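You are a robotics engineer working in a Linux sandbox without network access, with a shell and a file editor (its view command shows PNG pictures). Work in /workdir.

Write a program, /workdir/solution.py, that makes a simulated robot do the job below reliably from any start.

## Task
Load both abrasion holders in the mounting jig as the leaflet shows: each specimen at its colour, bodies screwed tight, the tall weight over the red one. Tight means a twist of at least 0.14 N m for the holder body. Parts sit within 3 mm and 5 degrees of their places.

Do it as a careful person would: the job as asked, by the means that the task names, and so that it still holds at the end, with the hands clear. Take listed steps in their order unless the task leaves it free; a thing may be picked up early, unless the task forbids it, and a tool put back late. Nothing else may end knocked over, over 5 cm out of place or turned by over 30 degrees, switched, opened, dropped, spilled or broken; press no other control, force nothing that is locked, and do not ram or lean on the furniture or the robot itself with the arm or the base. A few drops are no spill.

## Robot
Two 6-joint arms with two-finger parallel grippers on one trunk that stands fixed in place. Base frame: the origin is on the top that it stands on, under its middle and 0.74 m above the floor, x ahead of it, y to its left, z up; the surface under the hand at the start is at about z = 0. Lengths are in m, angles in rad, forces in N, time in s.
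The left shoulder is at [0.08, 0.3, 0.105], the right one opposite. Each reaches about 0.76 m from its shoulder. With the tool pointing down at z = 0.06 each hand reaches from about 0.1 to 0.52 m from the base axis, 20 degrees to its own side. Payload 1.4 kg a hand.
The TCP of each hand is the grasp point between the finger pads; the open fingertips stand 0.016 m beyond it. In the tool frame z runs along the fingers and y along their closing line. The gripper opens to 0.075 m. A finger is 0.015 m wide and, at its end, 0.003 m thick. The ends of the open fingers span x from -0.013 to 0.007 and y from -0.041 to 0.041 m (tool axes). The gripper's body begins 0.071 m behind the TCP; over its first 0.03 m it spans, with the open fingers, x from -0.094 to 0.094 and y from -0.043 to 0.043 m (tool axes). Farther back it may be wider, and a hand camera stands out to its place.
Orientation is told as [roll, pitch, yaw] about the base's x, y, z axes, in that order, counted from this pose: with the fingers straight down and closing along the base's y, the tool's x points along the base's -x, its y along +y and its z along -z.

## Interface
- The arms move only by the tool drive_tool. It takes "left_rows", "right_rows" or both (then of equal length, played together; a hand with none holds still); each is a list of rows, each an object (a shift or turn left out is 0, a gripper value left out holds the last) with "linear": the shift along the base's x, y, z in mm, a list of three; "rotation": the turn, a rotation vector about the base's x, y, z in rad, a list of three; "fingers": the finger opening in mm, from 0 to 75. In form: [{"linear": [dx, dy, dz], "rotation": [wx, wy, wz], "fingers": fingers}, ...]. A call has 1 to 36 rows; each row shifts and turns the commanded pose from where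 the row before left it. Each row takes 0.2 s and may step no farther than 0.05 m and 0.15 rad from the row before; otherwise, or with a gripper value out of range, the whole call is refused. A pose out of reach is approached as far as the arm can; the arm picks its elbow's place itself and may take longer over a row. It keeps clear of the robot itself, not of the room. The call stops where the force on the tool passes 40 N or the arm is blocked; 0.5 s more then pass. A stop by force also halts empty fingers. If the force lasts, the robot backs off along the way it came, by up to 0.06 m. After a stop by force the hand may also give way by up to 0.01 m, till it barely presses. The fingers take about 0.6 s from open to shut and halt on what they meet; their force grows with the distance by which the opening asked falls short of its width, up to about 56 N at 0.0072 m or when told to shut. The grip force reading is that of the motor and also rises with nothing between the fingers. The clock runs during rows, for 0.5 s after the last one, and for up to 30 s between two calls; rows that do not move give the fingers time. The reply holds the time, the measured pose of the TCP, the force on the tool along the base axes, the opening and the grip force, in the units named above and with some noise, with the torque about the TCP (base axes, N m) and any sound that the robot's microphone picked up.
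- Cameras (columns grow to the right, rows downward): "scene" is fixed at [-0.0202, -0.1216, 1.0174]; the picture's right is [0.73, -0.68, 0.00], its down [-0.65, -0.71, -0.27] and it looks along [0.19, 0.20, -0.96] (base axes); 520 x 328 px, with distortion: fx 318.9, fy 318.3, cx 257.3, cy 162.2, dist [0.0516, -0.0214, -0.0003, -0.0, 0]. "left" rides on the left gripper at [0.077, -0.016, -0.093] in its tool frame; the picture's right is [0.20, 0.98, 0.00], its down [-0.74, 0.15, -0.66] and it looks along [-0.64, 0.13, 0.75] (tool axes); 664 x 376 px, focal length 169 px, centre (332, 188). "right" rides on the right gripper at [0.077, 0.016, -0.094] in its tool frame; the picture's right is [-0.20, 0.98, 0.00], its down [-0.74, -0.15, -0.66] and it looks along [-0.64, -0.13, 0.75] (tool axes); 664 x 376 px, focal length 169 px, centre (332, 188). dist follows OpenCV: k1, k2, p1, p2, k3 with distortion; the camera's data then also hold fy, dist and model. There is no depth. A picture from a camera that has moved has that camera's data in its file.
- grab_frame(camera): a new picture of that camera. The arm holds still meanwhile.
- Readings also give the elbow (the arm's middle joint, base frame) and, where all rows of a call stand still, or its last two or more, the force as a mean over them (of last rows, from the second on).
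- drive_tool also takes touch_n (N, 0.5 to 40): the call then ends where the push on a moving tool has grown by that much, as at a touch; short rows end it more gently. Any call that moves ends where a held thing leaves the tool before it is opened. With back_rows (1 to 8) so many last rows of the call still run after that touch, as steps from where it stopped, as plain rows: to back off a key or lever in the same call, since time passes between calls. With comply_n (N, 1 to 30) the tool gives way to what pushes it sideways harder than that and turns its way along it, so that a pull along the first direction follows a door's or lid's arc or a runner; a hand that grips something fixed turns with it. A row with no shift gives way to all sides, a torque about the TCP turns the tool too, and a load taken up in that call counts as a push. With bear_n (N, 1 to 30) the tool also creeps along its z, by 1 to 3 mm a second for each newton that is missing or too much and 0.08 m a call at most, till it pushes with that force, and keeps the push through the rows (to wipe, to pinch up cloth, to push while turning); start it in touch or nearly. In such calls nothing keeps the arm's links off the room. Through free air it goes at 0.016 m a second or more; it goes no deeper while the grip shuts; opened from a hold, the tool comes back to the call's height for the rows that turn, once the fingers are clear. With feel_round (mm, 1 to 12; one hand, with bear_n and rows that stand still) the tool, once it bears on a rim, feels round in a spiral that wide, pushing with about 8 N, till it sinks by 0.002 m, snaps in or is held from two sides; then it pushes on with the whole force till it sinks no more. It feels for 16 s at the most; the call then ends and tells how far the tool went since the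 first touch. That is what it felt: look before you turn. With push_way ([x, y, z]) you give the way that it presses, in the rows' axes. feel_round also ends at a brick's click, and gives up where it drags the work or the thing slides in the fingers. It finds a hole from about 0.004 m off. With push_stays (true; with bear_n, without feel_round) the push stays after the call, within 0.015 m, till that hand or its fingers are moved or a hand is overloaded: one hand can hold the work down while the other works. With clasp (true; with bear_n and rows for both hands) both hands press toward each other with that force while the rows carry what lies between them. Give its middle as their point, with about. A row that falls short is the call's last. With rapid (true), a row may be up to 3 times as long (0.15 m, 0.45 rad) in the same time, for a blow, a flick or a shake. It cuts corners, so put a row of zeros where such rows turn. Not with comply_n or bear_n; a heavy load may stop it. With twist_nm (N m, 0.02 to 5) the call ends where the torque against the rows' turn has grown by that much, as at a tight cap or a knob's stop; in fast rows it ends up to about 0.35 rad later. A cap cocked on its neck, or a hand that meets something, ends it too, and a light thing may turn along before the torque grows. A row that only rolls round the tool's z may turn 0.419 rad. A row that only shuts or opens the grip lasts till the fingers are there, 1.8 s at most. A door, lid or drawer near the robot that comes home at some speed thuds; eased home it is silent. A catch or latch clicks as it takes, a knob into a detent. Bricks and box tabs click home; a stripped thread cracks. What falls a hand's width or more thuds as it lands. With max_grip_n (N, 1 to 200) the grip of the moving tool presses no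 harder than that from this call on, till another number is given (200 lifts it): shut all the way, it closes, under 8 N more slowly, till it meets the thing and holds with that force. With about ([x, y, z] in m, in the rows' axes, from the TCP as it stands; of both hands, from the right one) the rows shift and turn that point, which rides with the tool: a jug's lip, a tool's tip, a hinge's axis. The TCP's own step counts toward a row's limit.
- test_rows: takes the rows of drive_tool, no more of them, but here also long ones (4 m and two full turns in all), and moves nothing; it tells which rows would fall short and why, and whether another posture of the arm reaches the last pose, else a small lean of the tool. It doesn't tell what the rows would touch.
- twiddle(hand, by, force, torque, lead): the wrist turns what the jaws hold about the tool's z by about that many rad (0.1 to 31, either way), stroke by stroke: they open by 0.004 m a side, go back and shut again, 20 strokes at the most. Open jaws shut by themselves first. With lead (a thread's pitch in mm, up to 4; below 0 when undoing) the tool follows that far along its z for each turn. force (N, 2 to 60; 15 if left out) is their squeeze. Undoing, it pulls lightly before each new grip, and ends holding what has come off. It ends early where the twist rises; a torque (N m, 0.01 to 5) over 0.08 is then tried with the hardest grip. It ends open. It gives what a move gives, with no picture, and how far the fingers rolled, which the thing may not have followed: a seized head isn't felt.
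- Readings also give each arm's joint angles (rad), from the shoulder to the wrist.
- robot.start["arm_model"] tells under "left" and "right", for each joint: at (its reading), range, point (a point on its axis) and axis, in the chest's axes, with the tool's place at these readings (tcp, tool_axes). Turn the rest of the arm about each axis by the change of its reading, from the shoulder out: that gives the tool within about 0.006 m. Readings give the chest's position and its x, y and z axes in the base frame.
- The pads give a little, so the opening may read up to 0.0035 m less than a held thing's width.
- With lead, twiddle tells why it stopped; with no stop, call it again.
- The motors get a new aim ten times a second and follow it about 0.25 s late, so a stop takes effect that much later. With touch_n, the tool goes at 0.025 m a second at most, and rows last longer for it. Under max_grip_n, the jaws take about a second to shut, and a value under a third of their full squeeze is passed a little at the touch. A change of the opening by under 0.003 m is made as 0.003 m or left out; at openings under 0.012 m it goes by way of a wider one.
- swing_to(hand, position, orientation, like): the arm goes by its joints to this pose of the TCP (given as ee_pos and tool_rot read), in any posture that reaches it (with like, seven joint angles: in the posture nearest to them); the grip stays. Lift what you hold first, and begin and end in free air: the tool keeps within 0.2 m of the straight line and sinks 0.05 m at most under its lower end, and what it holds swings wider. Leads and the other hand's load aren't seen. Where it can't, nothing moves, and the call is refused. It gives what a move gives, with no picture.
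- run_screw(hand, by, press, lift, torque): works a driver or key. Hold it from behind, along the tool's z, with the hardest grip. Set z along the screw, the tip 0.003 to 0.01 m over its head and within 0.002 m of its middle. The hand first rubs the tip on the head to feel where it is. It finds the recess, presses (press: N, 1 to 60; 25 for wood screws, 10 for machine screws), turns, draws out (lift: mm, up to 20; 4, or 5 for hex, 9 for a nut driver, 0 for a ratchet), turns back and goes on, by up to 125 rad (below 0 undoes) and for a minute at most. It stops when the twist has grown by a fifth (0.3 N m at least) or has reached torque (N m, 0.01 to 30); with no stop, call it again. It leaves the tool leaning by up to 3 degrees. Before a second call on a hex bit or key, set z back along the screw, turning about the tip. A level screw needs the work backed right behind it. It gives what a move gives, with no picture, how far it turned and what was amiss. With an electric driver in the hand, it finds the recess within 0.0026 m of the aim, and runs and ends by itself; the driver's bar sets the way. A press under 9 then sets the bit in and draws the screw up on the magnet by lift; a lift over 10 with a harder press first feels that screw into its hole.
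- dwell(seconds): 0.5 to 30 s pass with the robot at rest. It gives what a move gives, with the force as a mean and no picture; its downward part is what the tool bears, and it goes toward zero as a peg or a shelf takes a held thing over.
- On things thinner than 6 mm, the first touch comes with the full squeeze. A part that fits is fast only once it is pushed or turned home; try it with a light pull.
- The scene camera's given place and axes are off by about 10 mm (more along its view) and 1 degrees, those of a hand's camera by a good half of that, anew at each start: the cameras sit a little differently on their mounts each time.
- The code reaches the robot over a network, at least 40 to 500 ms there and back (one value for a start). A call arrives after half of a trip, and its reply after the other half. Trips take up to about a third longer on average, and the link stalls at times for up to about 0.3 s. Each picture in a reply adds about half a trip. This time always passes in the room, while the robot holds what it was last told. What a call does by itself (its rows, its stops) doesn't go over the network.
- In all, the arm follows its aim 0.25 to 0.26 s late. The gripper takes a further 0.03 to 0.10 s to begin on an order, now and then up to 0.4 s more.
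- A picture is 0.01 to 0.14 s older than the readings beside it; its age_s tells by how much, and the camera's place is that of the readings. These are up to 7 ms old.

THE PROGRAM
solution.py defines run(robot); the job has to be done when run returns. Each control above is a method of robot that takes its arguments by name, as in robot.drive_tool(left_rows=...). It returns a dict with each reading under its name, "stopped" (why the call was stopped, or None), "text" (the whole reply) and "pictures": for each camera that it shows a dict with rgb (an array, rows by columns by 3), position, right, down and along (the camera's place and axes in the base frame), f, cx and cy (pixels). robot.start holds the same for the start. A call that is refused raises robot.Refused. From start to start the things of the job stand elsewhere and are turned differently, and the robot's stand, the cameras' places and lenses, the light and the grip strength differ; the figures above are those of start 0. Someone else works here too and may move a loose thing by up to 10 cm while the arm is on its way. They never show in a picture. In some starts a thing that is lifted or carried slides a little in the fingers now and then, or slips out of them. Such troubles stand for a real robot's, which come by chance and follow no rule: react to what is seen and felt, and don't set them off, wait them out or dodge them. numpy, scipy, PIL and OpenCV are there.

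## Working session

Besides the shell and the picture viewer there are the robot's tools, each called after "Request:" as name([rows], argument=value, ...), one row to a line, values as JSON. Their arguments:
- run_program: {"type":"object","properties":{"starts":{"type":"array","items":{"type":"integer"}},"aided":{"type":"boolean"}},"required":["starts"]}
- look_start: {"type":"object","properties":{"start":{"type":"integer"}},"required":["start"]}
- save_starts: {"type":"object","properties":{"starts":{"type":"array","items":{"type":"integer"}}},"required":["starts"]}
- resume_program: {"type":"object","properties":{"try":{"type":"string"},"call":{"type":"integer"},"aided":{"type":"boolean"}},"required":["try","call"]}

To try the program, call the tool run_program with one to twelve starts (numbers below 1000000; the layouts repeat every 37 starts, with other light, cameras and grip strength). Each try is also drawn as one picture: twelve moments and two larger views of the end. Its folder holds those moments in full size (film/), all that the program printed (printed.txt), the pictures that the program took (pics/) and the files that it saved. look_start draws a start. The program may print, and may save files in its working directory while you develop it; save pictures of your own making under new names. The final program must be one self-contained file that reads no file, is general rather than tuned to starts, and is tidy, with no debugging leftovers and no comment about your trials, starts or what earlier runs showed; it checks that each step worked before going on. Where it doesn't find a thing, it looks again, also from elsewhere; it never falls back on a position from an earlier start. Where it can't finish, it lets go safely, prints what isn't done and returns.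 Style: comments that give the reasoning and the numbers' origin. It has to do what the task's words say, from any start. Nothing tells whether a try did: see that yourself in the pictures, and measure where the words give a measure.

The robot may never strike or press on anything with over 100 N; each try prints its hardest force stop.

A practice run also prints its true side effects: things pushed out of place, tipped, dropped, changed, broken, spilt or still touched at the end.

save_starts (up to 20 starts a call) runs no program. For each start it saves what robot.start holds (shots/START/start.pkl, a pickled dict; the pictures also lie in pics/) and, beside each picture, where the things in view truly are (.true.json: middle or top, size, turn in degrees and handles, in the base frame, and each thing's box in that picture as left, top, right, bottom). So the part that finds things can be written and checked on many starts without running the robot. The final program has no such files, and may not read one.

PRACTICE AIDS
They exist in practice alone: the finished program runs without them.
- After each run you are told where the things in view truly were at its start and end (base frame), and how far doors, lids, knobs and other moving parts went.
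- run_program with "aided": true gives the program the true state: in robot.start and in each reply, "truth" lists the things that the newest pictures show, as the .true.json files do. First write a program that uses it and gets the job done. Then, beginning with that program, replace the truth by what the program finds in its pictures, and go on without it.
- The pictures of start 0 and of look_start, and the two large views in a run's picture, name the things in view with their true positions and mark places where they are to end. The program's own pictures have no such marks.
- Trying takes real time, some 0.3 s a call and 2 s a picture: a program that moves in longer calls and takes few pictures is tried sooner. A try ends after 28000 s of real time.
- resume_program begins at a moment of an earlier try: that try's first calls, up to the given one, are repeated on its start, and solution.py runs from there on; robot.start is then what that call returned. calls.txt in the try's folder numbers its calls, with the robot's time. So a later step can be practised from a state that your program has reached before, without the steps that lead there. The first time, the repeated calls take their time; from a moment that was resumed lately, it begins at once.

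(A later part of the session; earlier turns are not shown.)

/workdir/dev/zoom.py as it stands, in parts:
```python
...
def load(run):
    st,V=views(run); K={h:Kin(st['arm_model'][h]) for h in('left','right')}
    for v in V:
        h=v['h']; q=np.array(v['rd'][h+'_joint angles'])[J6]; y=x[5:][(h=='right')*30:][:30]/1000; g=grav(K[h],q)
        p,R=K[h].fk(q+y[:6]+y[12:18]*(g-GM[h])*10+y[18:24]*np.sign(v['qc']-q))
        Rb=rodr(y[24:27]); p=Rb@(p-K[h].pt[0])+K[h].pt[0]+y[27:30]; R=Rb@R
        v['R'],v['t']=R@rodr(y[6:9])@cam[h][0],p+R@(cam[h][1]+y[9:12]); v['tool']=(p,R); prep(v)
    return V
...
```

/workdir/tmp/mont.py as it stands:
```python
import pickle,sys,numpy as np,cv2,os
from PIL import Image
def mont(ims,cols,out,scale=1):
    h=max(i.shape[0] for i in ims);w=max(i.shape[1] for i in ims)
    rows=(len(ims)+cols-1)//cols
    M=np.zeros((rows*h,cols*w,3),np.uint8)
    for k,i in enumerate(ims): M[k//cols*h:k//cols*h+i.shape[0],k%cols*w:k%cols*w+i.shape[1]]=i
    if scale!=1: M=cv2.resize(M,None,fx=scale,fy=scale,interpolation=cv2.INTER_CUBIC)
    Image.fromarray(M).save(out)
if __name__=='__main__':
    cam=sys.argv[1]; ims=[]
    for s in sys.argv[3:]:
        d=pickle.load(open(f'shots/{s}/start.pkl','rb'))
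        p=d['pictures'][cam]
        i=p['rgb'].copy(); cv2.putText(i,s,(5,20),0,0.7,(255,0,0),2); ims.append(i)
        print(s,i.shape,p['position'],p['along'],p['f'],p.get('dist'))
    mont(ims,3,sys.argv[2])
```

```bash
cd /workdir; cat solution.py | tail -60; cat dev/edge0.py dev/jigfit.py dev/zoom.py tmp/t2.py tmp/show.py
```

```text
            pp,RR,J=s.fk(q,True); e=np.r_[p-pp,logR(R@RR.T)]
            if np.abs(e).max()<1e-7: break
            d=np.linalg.solve(J.T@J+1e-7*np.eye(6),J.T@e); q+=d*min(1,0.3/np.abs(d).max())
        return q
def Rz(a): return rodr([0,0,a])
def Ry(a): return rodr([0,a,0])
class Arm:
    def __init__(s,robot,h,log):
        s.r=robot;s.h=h;s.log=log;s.K=Kin(robot.start['arm_model'][h]);s.last=robot.start
        s.q=s.K.at.copy(); s.qc=None; s.base=s.K.pt[0][:2]
    def call(s,name,**k):
        r=getattr(s.r,name)(**k)
        if 'left_ee_pos' in r:
            s.last=r; s.q=np.array(r[s.h+'_joint angles'])[J6]
        s.log.append((s.h,name,None if s.qc is None else s.qc.copy(),r)); return r
    def nat(s,p,tilt,dyaw=0):
        az=np.arctan2(p[1]-s.base[1],p[0]-s.base[0])
        return Rz(az+dyaw)@Ry(-tilt)@R0
    def sync(s):
        p,R=s.K.fk(s.q); s.qc=s.q.copy()
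        s.call('swing_to',hand=s.h,position=list(p),orientation=list(Rot.from_matrix(R@R0).as_euler('xyz')))
    def joints(s,q,fingers=None,still=2,rate=0.08):
        n=int(max(1,np.ceil(np.abs(q-s.qc).max()/rate))); rows=[]
        for k in range(n):
            pa,Ra=s.K.fk(s.qc+(q-s.qc)*k/n); pb,Rb=s.K.fk(s.qc+(q-s.qc)*(k+1)/n)
            w=logR(Rb@Ra.T); m=int(np.ceil(max(np.linalg.norm(pb-pa)/0.045,np.linalg.norm(w)/0.14,1)))
            rows+=[{'linear':list((pb-pa)*1000/m),'rotation':list(w/m)} for _ in range(m)]
        rows+=[{'linear':[0,0,0]} for _ in range(still)]
        if fingers is not None: rows[0]['fingers']=fingers
        s.qc=q.copy()
        while rows:
            r=s.call('drive_tool',**{s.h+'_rows':rows[:36]}); rows=rows[36:]
            for k in r:
                if 'reach' in k: print(k,r[k])
            if r['stopped']: print('stopped',r['stopped'])
        return r
    def solve(s,p,R):
        q=s.K.ik(p,R,s.K.at); pp,RR=s.K.fk(q)
        if np.linalg.norm(pp-p)>1e-4 or (q<s.K.lim[:,0]+0.03).any() or (q>s.K.lim[:,1]-0.03).any(): return None
        return q
    def go(s,p,tilt,dyaw=0,**k):
        q=s.solve(np.array(p),s.nat(p,tilt,dyaw))
        if q is None: print('unreachable',p,tilt); return None
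        return s.joints(q,**k)
    def look(s):
        s.call('dwell',seconds=0.5)
        return s.call('grab_frame',camera=s.h)
def run(robot):
    log=[]; A=[Arm(robot,h,log) for h in('left','right')]
    def at(a,az,r,z,tilt):
        s=1 if a.h=='left' else -1
        return a.go(np.r_[a.base+r*np.array([np.cos(az),s*np.sin(az)]),z],tilt)
    for a in A:
        a.qc=a.q.copy(); p,_=a.K.fk(a.q); d=p[:2]-a.base; az=np.arctan2(d[1],d[0])*(1 if a.h=='left' else -1)
        a.go(np.r_[p[:2],0.18],0.3); a.sync(); at(a,az,0.2,0.23,0.3); at(a,0.5,0.2,0.23,0.3)
    for a in A:
        for az,r,z,t in((1.2,.2,.23,.3),(0.5,.2,.23,.3),(-0.1,.2,.23,.3),(-0.6,.2,.23,.3),(-1.1,.2,.23,.3),(-1.1,.17,.16,0),(-0.3,.17,.16,0),(0.6,.17,.16,0)):
            at(a,az,r,z,t); a.look()
        at(a,0.5,0.2,0.23,0.3)
    pickle.dump((robot.start,log),open('log.pkl','wb'))
from util import *
from scipy.optimize import least_squares
def rodr(w): return cv2.Rodrigues(np.asarray(w,float))[0]
def poly(P,step=0.004,trim=0.001,closed=True,n=None):
    P=np.array(P,float); X=[];T=[]
    for k,(a,b) in enumerate(zip(P,np.roll(P,-1,0))):
        if not closed and k==len(P)-1: break
        L=np.linalg.norm(b-a); m=n[k%len(n)] if n else max(2,int(L/step))
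        s=np.linspace(trim/L,1-trim/L,m)[:,None]; X.append(a+(b-a)*s); T.append(np.tile((b-a)/L,(m,1)))
    return np.vstack(X),np.vstack(T)
def measure(img,uv,n,rng,sign=None):
    """strongest edge along the normals; img float HxWxC"""
    s=np.arange(-rng-1,rng+1.01,0.25); t=np.c_[-n[:,1],n[:,0]]
    prof=0
    for o in(-1,0,1):
        P=(uv+o*t)[:,None]+s[None,:,None]*n[:,None]
        prof=prof+cv2.remap(img,P[...,0].astype('f4'),P[...,1].astype('f4'),cv2.INTER_CUBIC,borderMode=cv2.BORDER_REPLICATE)/3
    if prof.ndim==2: prof=prof[...,None]
    g=prof[:,6:]-prof[:,:-6]; sc=s[3:-3]
    g=np.linalg.norm(g,axis=2) if sign is None else (g*sign[:,None]).sum(2)
    w=g*np.exp(-0.5*(sc/(rng*1.2))**2)
    pk=np.zeros_like(g,bool); pk[:,1:-1]=(g[:,1:-1]>=g[:,:-2])&(g[:,1:-1]>g[:,2:])
    k=np.argmax(np.where(pk,w,-1),1); i=np.arange(len(k)); ok=pk[i,k]; k=np.clip(k,1,len(sc)-2)
    a,b,c=g[i,k-1],g[i,k],g[i,k+1]
    return sc[k]+0.25*0.5*(a-c)/np.minimum(a-2*b+c,-1e-6),np.where(ok,b,0)
def gripmask(v):
    g=cv2.GaussianBlur(v['rgb'].max(2),(0,0),1)<75
    g=cv2.morphologyEx(g.astype('u1'),cv2.MORPH_OPEN,np.ones((3,3)))
    n,l=cv2.connectedComponents(g); ids=set(l[-5,250:420])-{0}
    m=np.isin(l,list(ids)).astype('u1'); m[260:,130:540]=1
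    return cv2.dilate(m,np.ones((9,9)))>0
import sys; sys.path.insert(0,'dev')
from edge0 import *
G0=dict(L=110,W=55,hx=52.5,hy=7.3,ri=25.3,ro=31.6,hz=4.5,bx=-72,rx=34.5,ly=-42.5,lw=12.5,lh=6.7,sx=100,sy=45,sz=1.5,sr=3.3,lz=0.1)
def model(G):
    g={k:v/1000 for k,v in G.items()}; out=[]
    def rect(cx,cy,w,h,z): return [(cx-w,cy-h,z),(cx+w,cy-h,z),(cx+w,cy+h,z),(cx-w,cy+h,z)]
    out.append(('plate',*poly(rect(0,0,g['L'],g['W'],0),n=[40,20],trim=0.003)))
    out.append(('blue',*poly(rect(g['bx'],g['ly'],g['lw'],g['lh'],g['lz']),n=[10,5],trim=0.002)))
    out.append(('red',*poly(rect(g['rx'],g['ly'],g['lw'],g['lh'],g['lz']),n=[10,5],trim=0.002)))
    a=np.radians(30+60*np.arange(6))
    for s in(-1,1):
        for nm,r in(('ho',g['ro']),('hi',g['ri'])):
            out.append((nm,*poly(np.c_[s*g['hx']+r/.866025*np.cos(a),g['hy']+r/.866025*np.sin(a),np.full(6,g['hz'])],n=[7],trim=0.003)))
        for u in(-1,1):
            b=np.linspace(0,2*np.pi,8,endpoint=False)
            out.append(('screw',np.c_[s*g['sx']+g['sr']*np.cos(b),u*g['sy']+g['sr']*np.sin(b),np.full(8,g['sz'])],np.c_[-np.sin(b),np.cos(b),0*b]))
    return np.concatenate([[o[0]]*len(o[1]) for o in out]),np.vstack([o[1] for o in out]),np.vstack([o[2] for o in out])
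def observe(v,G,R,t,rng,thin=False):
    nm,X,T=model(G); N=np.c_[T[:,1],-T[:,0],0*T[:,0]]
    uv=proj(v,X,R,t); d=proj(v,X+1e-4*T,R,t)-uv; n=np.c_[d[:,1],-d[:,0]]; n/=np.linalg.norm(n,axis=1)[:,None]+1e-12
    n*=np.sign(((proj(v,X+1e-4*N,R,t)-uv)*n).sum(1))[:,None]
    face=((t-X)*N).sum(1)>0
    ok=(uv>3).all(1)&(uv<[660,372]).all(1)&(((X-t)@R)[:,2]>0.02)
    ui=np.clip(uv,0,[663,375]).astype(int); ok&=~v['mask'][ui[:,1],ui[:,0]]
    ok&=~((nm=='ho')&face)&~((nm=='hi')&~face)
    sg=np.zeros((len(X),3)); sg[nm=='plate']=[-.8,-.5,-.3]; sg[nm=='blue']=[.8,.6,0]; sg[nm=='red']=[0,.7,.7]; sg[nm=='screw']=[.58,.58,.58]
    uv=np.clip(uv,-100,1000)
    off,s=measure(v['img'],uv,n,rng,sg); o2,s2=measure(v['img'],uv,n,rng)
    h=(nm=='ho')|(nm=='hi'); off[h]=o2[h]; s[h]=s2[h]
    if thin: ok&=~h&(nm!='screw')
    ok&=s>12
    return np.flatnonzero(ok),(uv+off[:,None]*n)[ok],n[ok],np.minimum(s[ok]/40,1)
def pose(v,G,R,t,rngs=(14,10,6,4,2,1.5,1.5)):
    _,X,_=model(G)
    for rng in rngs:
        i,p,n,w=observe(v,G,R,t,rng,rng>3)
        f=lambda x:np.r_[((proj(v,X[i],rodr(x[:3])@R,t+x[3:])-p)*n).sum(1)*w,x[:3]*rng*5,x[3:]*rng*30]
        r=least_squares(f,np.zeros(6),loss='cauchy',f_scale=max(0.3,rng/5),x_scale=[.01]*3+[.002]*3); R=rodr(r.x[:3])@R; t=t+r.x[3:]
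    v['obs']=(i,p,n,w); v['res']=r.fun[:-6]
    return R,t
def prep(v):
    v['img']=cv2.GaussianBlur(v['rgb'].astype('f4'),(0,0),0.6); v['mask']=gripmask(v); v['c']=np.array([331.5,187.5])
def coarse(v,G,R,t):
    # search rotations of the camera for the best overlap of cream colour with the plate
    im=cv2.GaussianBlur(v['img'],(0,0),1.5); cream=(im[...,0]>im[...,1]-6)&(im[...,0]-im[...,2]>18)&(im[...,0]>150)
    nm,X,T=model(G); X=X[nm=='plate'];T=T[nm=='plate']; N=np.c_[T[:,1],-T[:,0],0*T[:,0]]
    best=(-1e9,)
    for a in np.arange(-.14,.141,.02):
      for b in np.arange(-.14,.141,.02):
        for c in(-.05,0,.05):
          R2=R@rodr([a,b,c]); sc=0
          for s in(1,-1):
            uv=proj(v,X-s*0.004*N,R2,t); ok=(uv>0).all(1)&(uv<[663,375]).all(1); u=uv[ok].astype(int)
            sc+=((cream[u[:,1],u[:,0]]*2-1)*s*~v['mask'][u[:,1],u[:,0]]).sum()
          if sc>best[0]: best=(sc,R2)
    return best[1]
def draw(v,X,R,t,col=(255,0,255),im=None,k=2):
    im=cv2.resize(v['rgb'],None,fx=k,fy=k,interpolation=cv2.INTER_CUBIC) if im is None else im
    for p in proj(v,X,R,t):
        if np.abs(p).max()<2000: cv2.circle(im,tuple(np.round(((p+.5)*k-.5)*16).astype(int)),12,col,-1,cv2.LINE_AA,4)
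    return im
if __name__=='__main__':
    st,V=views('runs/006_start0'); V=V[7:]
    o=np.array([0.272,0.11,0.01]); B=rodr([0,0,np.radians(-88)])
    G=dict(G0); ims=[]
    for v in V:
        prep(v); R=B.T@v['R']; t=B.T@(v['t']-o); R=coarse(v,G,R,t)
        v['Rj'],v['tj']=pose(v,G,R,t)
        print(v['h'],len(v['res']),np.median(np.abs(v['res'])).round(2),np.degrees(cv2.Rodrigues(B@v['Rj']@v['R'].T)[0].ravel()).round(1),((B@v['tj']+o-v['t'])*1000).round(1))
        ims.append(draw(v,model(G)[1],v['Rj'],v['tj'],k=1)[::-1,::-1][150:])
    pickle.dump(V,open('tmp/V.pkl','wb'))
    mont(ims,4,'tmp/a.png',0.7)
import sys; sys.path.insert(0,'dev')
from jigfit import *
from kin import *
x,GM,cam=pickle.load(open('tmp/cal0.pkl','rb'))
def grav(k,q):
    p,R,J=k.fk(q,True); c=-R[:,2]*0.12
    return J.T@np.r_[0,0,-1,np.cross(c,[0,0,-1])]
def load(run):
    st,V=views(run); K={h:Kin(st['arm_model'][h]) for h in('left','right')}
    for v in V:
        h=v['h']; q=np.array(v['rd'][h+'_joint angles'])[J6]; y=x[5:][(h=='right')*30:][:30]/1000; g=grav(K[h],q)
        p,R=K[h].fk(q+y[:6]+y[12:18]*(g-GM[h])*10+y[18:24]*np.sign(v['qc']-q))
        Rb=rodr(y[24:27]); p=Rb@(p-K[h].pt[0])+K[h].pt[0]+y[27:30]; R=Rb@R
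        v['R'],v['t']=R@rodr(y[6:9])@cam[h][0],p+R@(cam[h][1]+y[9:12]); v['tool']=(p,R); prep(v)
    return V
def zoom(v,P,half,N=480):
    d=P-v['t']; L=np.linalg.norm(d); z=d/L; xx=np.cross(z,[0,0,1.]); xx/=np.linalg.norm(xx); R=np.array([xx,np.cross(z,xx),z]).T
    w=dict(R=R,t=v['t'],f=N/2*L/half,c=np.array([N/2-.5]*2))
    Kw=np.array([[w['f'],0,w['c'][0]],[0,w['f'],w['c'][1]],[0,0,1]]); Kv=np.array([[v['f'],0,v['c'][0]],[0,v['f'],v['c'][1]],[0,0,1]])
    w['rgb']=cv2.warpPerspective(v['rgb'],Kv@v['R'].T@R@np.linalg.inv(Kw),(N,N),flags=cv2.INTER_CUBIC|cv2.WARP_INVERSE_MAP)
    return w
def circ(c,r,z,n=40):
    a=np.linspace(0,2*np.pi,n,endpoint=False); return np.c_[c[0]+r/1000*np.cos(a),c[1]+r/1000*np.sin(a),np.full(n,z/1000)],np.c_[-np.sin(a),np.cos(a),0*a]
def align(v,c,r,z,rngs=(6,4,2,1.5)):
    c=np.array(c,float)
    for rng in rngs:
        X,T=circ(c,r,z,60); uv=proj(v,X); d=proj(v,X+1e-4*T)-uv; n=np.c_[d[:,1],-d[:,0]]; n/=np.linalg.norm(n,axis=1)[:,None]
        o,s=measure(v['img'],uv,n,rng); p=uv+o[:,None]*n; w=np.minimum(s/40,1)
        c=c+least_squares(lambda y:((proj(v,X+np.r_[y,0]/1000)-p)*n).sum(1)*w,[0,0],loss='cauchy',f_scale=rng/4).x/1000
    return c
def show(v,c,circs,zc,half,N=480,gam=1):
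    w=zoom(v,np.r_[c,zc],half,N); im=(255*(w['rgb']/255)**gam).astype('u1')
    for r,z in circs:
        for p in proj(w,circ(c,r,z,24)[0]): cv2.circle(im,tuple(np.round(p).astype(int)),1,(255,0,255),-1)
    return im
import sys; sys.path.insert(0,'dev')
from jigfit import *
from kin import *
G,V=pickle.load(open('tmp/V2.pkl','rb'))
st,_=pickle.load(open('runs/006_start0/log.pkl','rb'))
K={h:Kin(st['arm_model'][h]) for h in('left','right')}
V=[v for v in V if len(v['res'])>165]
for v in V:
    h=v['h']; q=np.array(v['rd'][h+'_joint angles'])[J6]; v['q']=q
    p,R=K[h].fk(q); v['Rm']=R.T@v['R']; v['tm']=R.T@(v['t']-p)
cam={}
for h in K:
    Rm=Rot.from_matrix([v['Rm'] for v in V if v['h']==h]); tm=np.array([v['tm'] for v in V if v['h']==h])
    cam[h]=(Rm.mean().as_matrix(),tm.mean(0)); print(h,cam[h],tm.std(0)*1000,(Rm*Rm.mean().inv()).as_rotvec().std(0)*1000)
for v in V:
    h=v['h']; Rt=v['R']@cam[h][0].T; u,_,vt=np.linalg.svd(Rt); Rt=u@vt
    q=K[h].ik(v['t']-Rt@cam[h][1],Rt,v['q']); v['qq']=q
    v['dirn']=np.sign(v['qc']-q)
def grav(k,q):
    # unit gravity torque of a mass near the gripper
    p,R,J=k.fk(q,True); c=-R[:,2]*0.12
    return J.T@np.r_[0,0,-1,np.cross(c,[0,0,-1])]
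def run(use):
    def pred(x,v):
        h=v['h']; y=x[5:][(h=='right')*30:][:30]/1000; q=v['qq']; g=grav(K[h],q)
        dq=y[:6]+y[12:18]*(g-GM[h])*10*('g' in use)+y[18:24]*v['dirn']*('b' in use)
        p,R=K[h].fk(q+dq)
        if 'base' in use: Rb=rodr(y[24:27]); p=Rb@(p-K[h].pt[0])+K[h].pt[0]+y[27:30]; R=Rb@R
        return R@rodr(y[6:9])@cam[h][0],p+R@(cam[h][1]+y[9:12])
    def f(x,show=False):
        B=rodr([0,0,np.radians(-88)+x[2]/1000]); o=np.array([.272,.11,.01])+np.r_[x[:2],x[4]]/1000; r=[]
        for v in V:
            R,t=pred(x,v); e=np.r_[logR(B@v['Rj']@R.T)*1000/5,(B@v['tj']*(1+x[3]/1000)+o-t)*1000]; r.append(e)
            if show: print(v['h'],e.round(1),v['dirn'])
        pr=np.r_[[1e3,1e3,1e3,1e3,5],np.tile(np.r_[[50]*6,[10]*3,[6]*3,[20]*6,[20]*6,[10]*6],2)]
        return np.r_[np.concatenate(r),x/pr*0.5]
    r=least_squares(f,np.zeros(65)); x=r.x
    print(use,'rms',np.sqrt((r.fun[:-65].reshape(-1,6)**2).mean(0)).round(2),x[:5].round(1))
    for k in(0,1): print(x[5+30*k:][:30].reshape(5,6).round(1))
    return f,x
GM={h:np.mean([grav(K[h],v['qq']) for v in V if v['h']==h],0) for h in K}

f,x=run(['g','b','base'])
pickle.dump((x,GM,cam),open('tmp/cal0.pkl','wb'))
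import sys,numpy as np,cv2
from PIL import Image
sys.path.insert(0,'tmp')
from mont import mont
# usage: show.py out cols scale files...
ims=[]
for f in sys.argv[4:]:
    i=np.array(Image.open(f).convert('RGB'))
    if i.shape[1]==664: i=i[::-1,::-1].copy()
    cv2.putText(i,f.split('/')[-1][:-4],(5,15),0,0.5,(255,0,0),1)
    ims.append(i)
mont(ims,int(sys.argv[2]),sys.argv[1],float(sys.argv[3]))
```

View /workdir/start0/pics/000_scene.png

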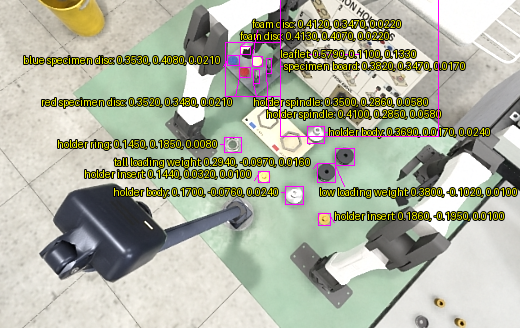

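```bash
cd /workdir; ls runs runs/008_start0 runs/008_start0/pics; cat runs/008_start9/printed.txt | head; python tmp/show.py tmp/a.png 3 0.9 $(ls runs/008_start0/pics/*left*.png | head -9); cat shots/0/pics/000_scene.true.json | head -c 3000
```

```text
runs:
002_start1
004_start0
005_start0
006_start0
007_start0
008_start0
008_start1
008_start11
008_start15
008_start16
008_start21
008_start23
008_start24
008_start25
008_start29
008_start35
008_start9

runs/008_start0:
calls.txt
film
film.png
log.pkl
pics
printed.txt
solution.py

runs/008_start0/pics:
000_left.json
000_left.png
000_right.json
000_right.png
000_scene.json
000_scene.png
014_left.json
014_left.png
018_left.json
018_left.png
021_left.json
021_left.png
025_left.json
025_left.png
029_left.json
029_left.png
032_left.json
032_left.png
036_left.json
036_left.png
040_left.json
040_left.png
045_right.json
045_right.png
049_right.json
049_right.png
052_right.json
052_right.png
056_right.json
056_right.png
060_right.json
060_right.png
063_right.json
063_right.png
067_right.json
067_right.png
071_right.json
071_right.png
{"time_s": 0.0, "things": [{"name": "blue specimen disc", "centre": [0.353, 0.408, 0.021], "size": [0.038, 0.038, 0.002], "yaw": -91.0, "tilt": 0, "foot_top_z": [0.02, 0.022], "box": [227, 55, 239, 65]}, {"name": "foam disc", "centre": [0.413, 0.407, 0.022], "size": [0.038, 0.038, 0.003], "yaw": -91.0, "tilt": 0, "foot_top_z": [0.02, 0.023], "box": [240, 46, 250, 54]}, {"name": "holder insert", "centre": [0.186, -0.195, 0.01], "size": [0.038, 0.038, 0.02], "yaw": 155.0, "tilt": 0, "foot_top_z": [0.0, 0.02], "box": [318, 213, 330, 225]}, {"name": "holder spindle", "centre": [0.35, 0.286, 0.058], "size": [0.018, 0.018, 0.095], "yaw": -91.0, "tilt": 0, "foot_top_z": [0.01, 0.105], "box": [253, 69, 259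, 83]}, {"name": "low loading weight", "centre": [0.38, -0.102, 0.01], "size": [0.054, 0.051, 0.02], "yaw": -99.0, "tilt": 0, "foot_top_z": [0.0, 0.02], "box": [335, 148, 354, 165]}, {"name": "holder ring", "centre": [0.145, 0.185, 0.008], "size": [0.05, 0.058, 0.016], "yaw": -128.0, "tilt": 0, "foot_top_z": [0.0, 0.016], "box": [224, 137, 241, 152]}, {"name": "red specimen disc", "centre": [0.352, 0.348, 0.021], "size": [0.038, 0.038, 0.002], "yaw": -91.0, "tilt": 0, "foot_top_z": [0.02, 0.022], "box": [239, 67, 250, 77]}, {"name": "foam disc", "centre": [0.412, 0.347, 0.022], "size": [0.038, 0.038, 0.003], "yaw": -91.0, "tilt": 0, "foot_top_z": [0.02, 0.023], "box": [252, 56, 262, 66]}, {"name": "holder insert", "centre": [0.144, 0.032, 0.01], "size": [0.038, 0.038, 0.02], "yaw": 72.0, "tilt": 0, "foot_top_z": [0.0, 0.02], "box": [258, 171, 269, 182]}, {"name": "holder spindle", "centre": [0.41, 0.285, 0.058], "size": [0.018, 0.018, 0.095], "yaw": -91.0, "tilt": 0, "foot_top_z": [0.01, 0.105], "box": [266, 58, 271, 73]}, {"name": "tall loading weight", "centre": [0.294, -0.097, 0.016], "size": [0.054, 0.051, 0.031], "yaw": -47.0, "tilt": 0, "foot_top_z": [0.0, 0.031], "box": [317, 163, 335, 182]}, {"name": "holder body", "centre": [0.17, -0.076, 0.024], "size": [0.055, 0.055, 0.048], "yaw": -55.0, "tilt": 0, "foot_top_z": [0.0, 0.048], "box": [285, 186, 303, 204]}, {"name": "holder body", "centre": [0.369, 0.017, 0.024], "size": [0.055, 0.055, 0.048], "yaw": 97.0, "tilt": 0, "foot_top_z": [0.0, 0.048], "box": [307, 126, 324, 143]}, {"name": "specimen board", "centre": [0.382, 0.347, 0.017], "size": [0.18, 0.12, 0.034], "yaw": -91.0, "tilt": 0, "foot_top_z": [0.0, 0.034], "box": [225, 42, 280, 96]}, {"name": "leaflet", "centre": [0.579, 0.11, 0.133], "size": [0.42, 0.193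, 0.265], "yaw": -90.0, "tilt": 0, "foot_top_z": [0.0, 0.265], "box": [280, -7, 438, 136]}]}
```

```bash
cd /workdir; python tmp/show.py tmp/a.png 3 0.85 $(ls runs/008_start0/pics/0[1-4]*left*.png runs/008_start0/pics/0[4-5]*right*.png | head -12)
```

```text
(no output)
```

View /workdir/tmp/a.png

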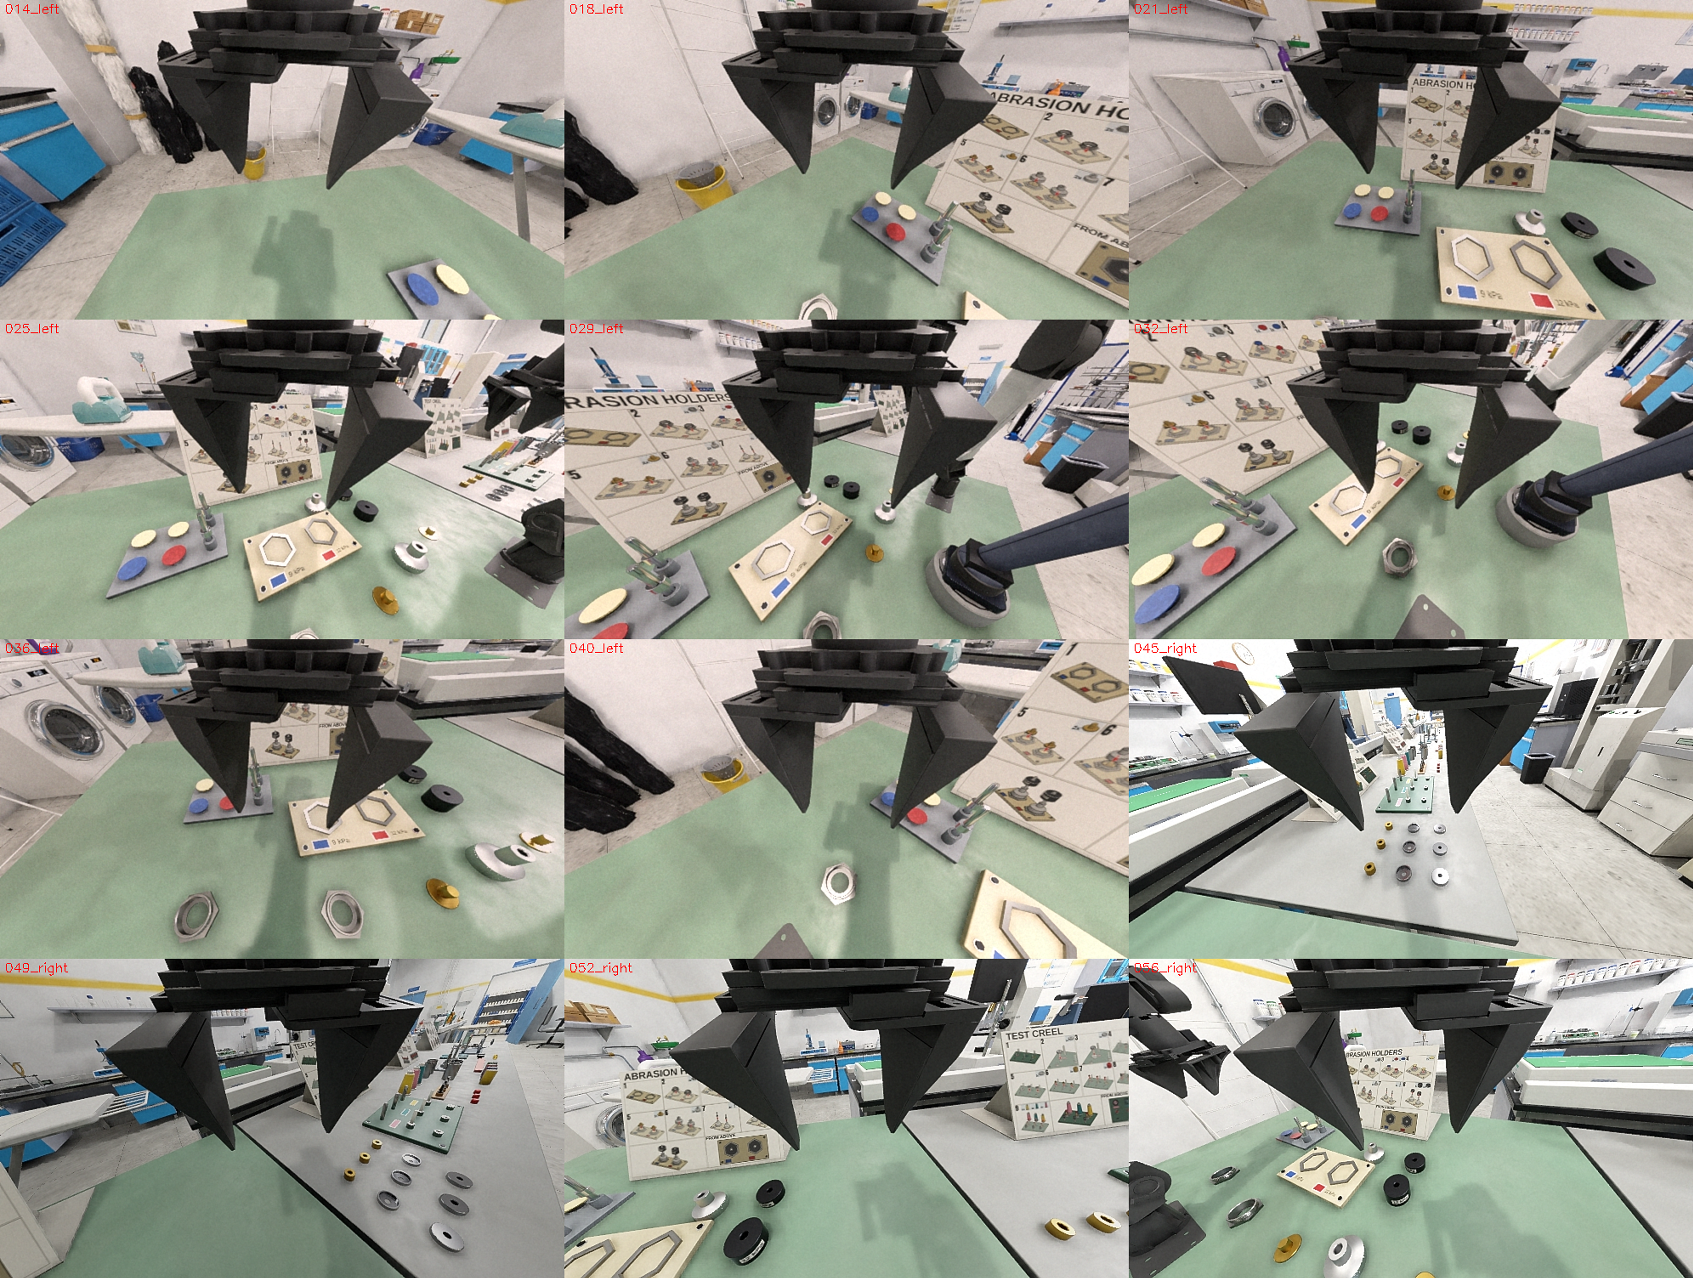

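```bash
cd /workdir; df -h /workdir | tail -1
python - <<'E'
import pickle,numpy as np,json,glob
np.set_printoptions(precision=4,suppress=True,linewidth=200)
st=pickle.load(open('shots/0/start.pkl','rb'))
print(st.keys())
for h in('left','right'):
    m=st['arm_model'][h]
    for k in m: print(h,k,np.array(m[k]).round(4).tolist())
print({k:(v if k!='rgb' else 0) for k,v in st['pictures']['left'].items()})
for s in range(37):
    if s==2: continue
    T={}
    for f in glob.glob(f'shots/{s}/pics/*.true.json'):
        for t in json.load(open(f))['things']: T[t['name']]=t
    st=pickle.load(open(f'shots/{s}/start.pkl','rb'))
    l=T.get('leaflet');b=T.get('specimen board')
    print(s,l and (l['centre'][:2],l['yaw']),b and (b['centre'][:2],b['yaw']),np.round(st['left_ee_pos'],2),np.round(st['right_ee_pos'],2))
E
```

```text
/dev/vda        252G  2.2G   79G   3% /
dict_keys(['stopped', 'text', 'clock', 'left_ee_pos', 'left_tool_rot', 'left_wrist_force', 'left_ft_torque', 'left_gripper_width', 'left_finger_force', 'left_joint angles', 'left_elbow', 'right_ee_pos', 'right_tool_rot', 'right_wrist_force', 'right_ft_torque', 'right_gripper_width', 'right_finger_force', 'right_joint angles', 'right_elbow', 'chest position', 'chest axes', 'pictures', 'arm_model'])
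left at [0.0103, 0.4412, 0.0, 1.3095, 1.402, 1.5602, 0.0131]
left range [[-2.5831, 3.0194], [-1.5359, 2.0595], [0.0, 0.0], [0.0349, 3.0543], [-1.5359, 1.5359], [0.0349, 3.1067], [-2.0595, 2.0595]]
left point [[0.06, 0.3, -0.0409], [0.08, 0.2998, 0.0], [0.08, 0.2998, 0.0], [0.1927, 0.2986, 0.2388], [0.4445, 0.296, 0.2539], [0.4832, 0.2956, 0.1795], [0.4433, 0.2957, 0.1447]]
left axis [[0.0, 0.0, -1.0], [0.0103, 0.9999, 0.0], [0.0, 0.0, 0.0], [0.0103, 0.9999, 0.0], [0.0103, 0.9999, 0.0], [0.9999, -0.0103, -0.0111], [0.0112, 0.0105, 0.9999]]Traceback (most recent call last):
  File "<stdin>", line 7, in <module>
numpy._core._exceptions._UFuncOutputCastingError: Cannot cast ufunc 'multiply' output from dtype('float64') to dtype('bool') with casting rule 'same_kind'
```

```bash
cd /workdir; python - <<'E'
import pickle,numpy as np,json,glob
np.set_printoptions(precision=4,suppress=True,linewidth=200)
st=pickle.load(open('shots/0/start.pkl','rb'))
for h in('left','right'):
    m=st['arm_model'][h]
    for k in m:
        if h=='right' or k not in('at','range','point','axis'): print(h,k,m[k])
print({k:(v if k!='rgb' else 0) for k,v in st['pictures']['left'].items()})
for s in range(37):
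    if s==2: continue
    T={}
    for f in glob.glob(f'shots/{s}/pics/*.true.json'):
        for t in json.load(open(f))['things']: T[t['name']]=t
    st=pickle.load(open(f'shots/{s}/start.pkl','rb'))
    l=T.get('leaflet');b=T.get('specimen board')
    print(s,l and (*l['centre'][:2],l['yaw']),b and (*b['centre'][:2],b['yaw']),np.round(st['left_ee_pos'],2),np.round(st['right_ee_pos'],2))
E
```

```text
left slides [False, False, False, False, False, False, False]
left tcp [0.3978, 0.2942, 0.0142]
left tool_axes [[-0.9999, -0.0028, 0.0112], [-0.0029, 0.9999, -0.0104], [-0.0112, -0.0105, -0.9999]]
right at [0.0082, 0.45047, 0.0, 1.28317, 1.42576, 1.55998, 0.01501]
right range [[-2.58309, 3.01942], [-1.53589, 2.05949], [0.0, 0.0], [0.03491, 3.05433], [-1.53589, 1.53589], [0.03491, 3.10669], [-2.05949, 2.05949]]
right point [[0.06, -0.3, -0.0409], [0.08, -0.2998, 0.0], [0.08, -0.2998, 0.0], [0.1949, -0.2989, 0.2377], [0.4464, -0.2968, 0.2572], [0.4846, -0.2965, 0.1825], [0.4445, -0.2965, 0.1479]]
right axis [[0.0, 0.0, 1.0], [-0.0082, 1.0, 0.0], [0.0, 0.0, 0.0], [-0.0082, 1.0, 0.0], [-0.0082, 1.0, 0.0], [-0.9998, -0.0082, 0.0178], [-0.0179, 0.0107, -0.9998]]
right slides [False, False, False, False, False, False, False]
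right tcp [0.3981, -0.2948, 0.0177]
right tool_axes [[-0.9998, 0.0068, 0.018], [0.007, 0.9999, 0.0106], [-0.0179, 0.0107, -0.9998]]
{'position': array([0.3215, 0.279 , 0.2141]), 'right': array([-0.2056,  0.9786, -0.0063]), 'down': array([0.7456, 0.1608, 0.6467]), 'along': array([ 0.6339,  0.1282, -0.7627]), 'f': 169.1, 'cx': 332.0, 'cy': 188.0, 'age_s': 0.107, 'rgb': 0}
0 (0.579, 0.11, -90.0) (0.382, 0.347, -91.0) [0.4  0.29 0.12] [ 0.4  -0.29  0.12]
1 (0.616, 0.137, -90.0) (0.412, 0.317, -94.0) [0.4  0.29 0.12] [ 0.4  -0.29  0.12]
3 (0.619, 0.135, -92.0) (0.314, 0.39, -73.0) [0.4  0.29 0.11] [ 0.4  -0.29  0.12]
4 (0.615, -0.123, -89.0) (0.411, 0.137, -99.0) [0.4  0.29 0.11] [ 0.4  -0.29  0.12]
5 (0.609, -0.011, -88.0) (0.379, 0.235, -75.0) [0.4  0.29 0.11] [ 0.4  -0.29  0.12]
6 (0.609, 0.04, -93.0) (0.382, 0.259, -79.0) [0.4  0.29 0.11] [ 0.4  -0.3   0.12]
7 (0.629, -0.09, -90.0) (0.444, 0.12, -94.0) [0.4  0.29 0.11] [ 0.4  -0.29  0.12]
8 (0.629, 0.11, -90.0) (0.362, 0.417, -66.0) [0.4  0.29 0.11] [ 0.4  -0.3   0.12]
9 (0.621, 0.02, -89.0) (0.335, 0.296, -85.0) [0.4  0.29 0.12] [ 0.4  -0.3   0.13]
10 (0.626, -0.016, -90.0) (0.424, 0.194, -88.0) [0.4  0.29 0.11] [ 0.4  -0.29  0.12]
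11 (0.567, 0.102, -44.0) (0.281, 0.114, -57.0) [0.31 0.29 0.12] [ 0.4  -0.29  0.12]
12 (0.618, -0.095, -90.0) (0.419, 0.128, -100.0) [0.4  0.29 0.12] [ 0.4  -0.3   0.12]
13 (0.619, -0.074, -92.0) (0.352, 0.128, -75.0) [0.4  0.29 0.11] [ 0.4  -0.29  0.12]
14 (0.621, -0.015, -91.0) (0.363, 0.242, -119.0) [0.4  0.3  0.11] [ 0.4  -0.29  0.12]
15 (0.522, -0.155, -135.0) (0.477, 0.208, -123.0) [0.4  0.29 0.1 ] [ 0.38 -0.41  0.12]
16 (0.574, -0.164, -92.0) (0.393, 0.064, -89.0) [0.4  0.29 0.11] [ 0.4  -0.29  0.12]
17 (0.629, -0.19, -90.0) (0.451, 0.01, -88.0) [0.4  0.29 0.11] [ 0.4  -0.3   0.12]
18 (0.622, 0.018, -91.0) (0.397, 0.225, -80.0) [0.4  0.29 0.12] [ 0.4  -0.29  0.12]
19 (0.623, -0.044, -89.0) (0.444, 0.16, -90.0) [0.4  0.29 0.11] [ 0.4  -0.29  0.12]
20 (0.629, -0.09, -90.0) (0.428, 0.125, -110.0) [0.4  0.29 0.12] [ 0.4  -0.29  0.12]
21 None (0.269, 0.468, -93.0) [0.16 0.54 0.15] [ 0.4  -0.3   0.12]
22 (0.608, 0.024, -88.0) (0.381, 0.318, -87.0) [0.4  0.29 0.11] [ 0.4  -0.29  0.12]
23 (0.593, -0.084, -135.0) (0.559, 0.322, -144.0) [0.4  0.29 0.12] [ 0.31 -0.29  0.13]
24 (0.529, 0.11, -90.0) (0.288, 0.413, -72.0) [0.21 0.62 0.11] [ 0.4  -0.29  0.12]
25 (0.609, -0.041, -137.0) (0.568, 0.365, -141.0) [0.2  0.52 0.11] [ 0.4  -0.29  0.12]
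26 (0.629, 0.11, -90.0) (0.412, 0.329, -63.0) [0.4  0.29 0.11] [ 0.4  -0.29  0.12]
27 (0.623, -0.177, -91.0) (0.429, 0.027, -79.0) [0.4  0.29 0.11] [ 0.4  -0.29  0.12]
28 (0.629, -0.19, -90.0) (0.43, 0.044, -71.0) [0.4  0.29 0.12] [ 0.4  -0.3   0.12]
29 (0.581, -0.04, -88.0) (0.43, 0.306, -99.0) [0.4  0.29 0.11] [ 0.4  -0.29  0.12]
30 (0.622, 0.026, -91.0) (0.387, 0.264, -63.0) [0.4  0.29 0.11] [ 0.4  -0.29  0.12]
31 (0.629, 0.01, -90.0) (0.309, 0.276, -85.0) [0.4  0.29 0.11] [ 0.4  -0.3   0.12]
32 (0.617, 0.191, -91.0) (0.401, 0.398, -65.0) [0.4  0.3  0.11] [ 0.4  -0.29  0.12]
33 (0.629, 0.01, -90.0) (0.405, 0.222, -83.0) [0.4  0.29 0.12] [ 0.4  -0.29  0.12]
34 (0.571, -0.046, -90.0) (0.385, 0.205, -93.0) [0.4  0.29 0.11] [ 0.4  -0.3   0.12]
35 (0.629, 0.11, -90.0) (0.411, 0.41, -77.0) [0.4  0.29 0.12] [ 0.4  -0.29  0.13]
36 (0.574, -0.027, -83.0) (0.332, 0.156, -107.0) [0.4  0.29 0.11] [ 0.4  -0.29  0.12]
```

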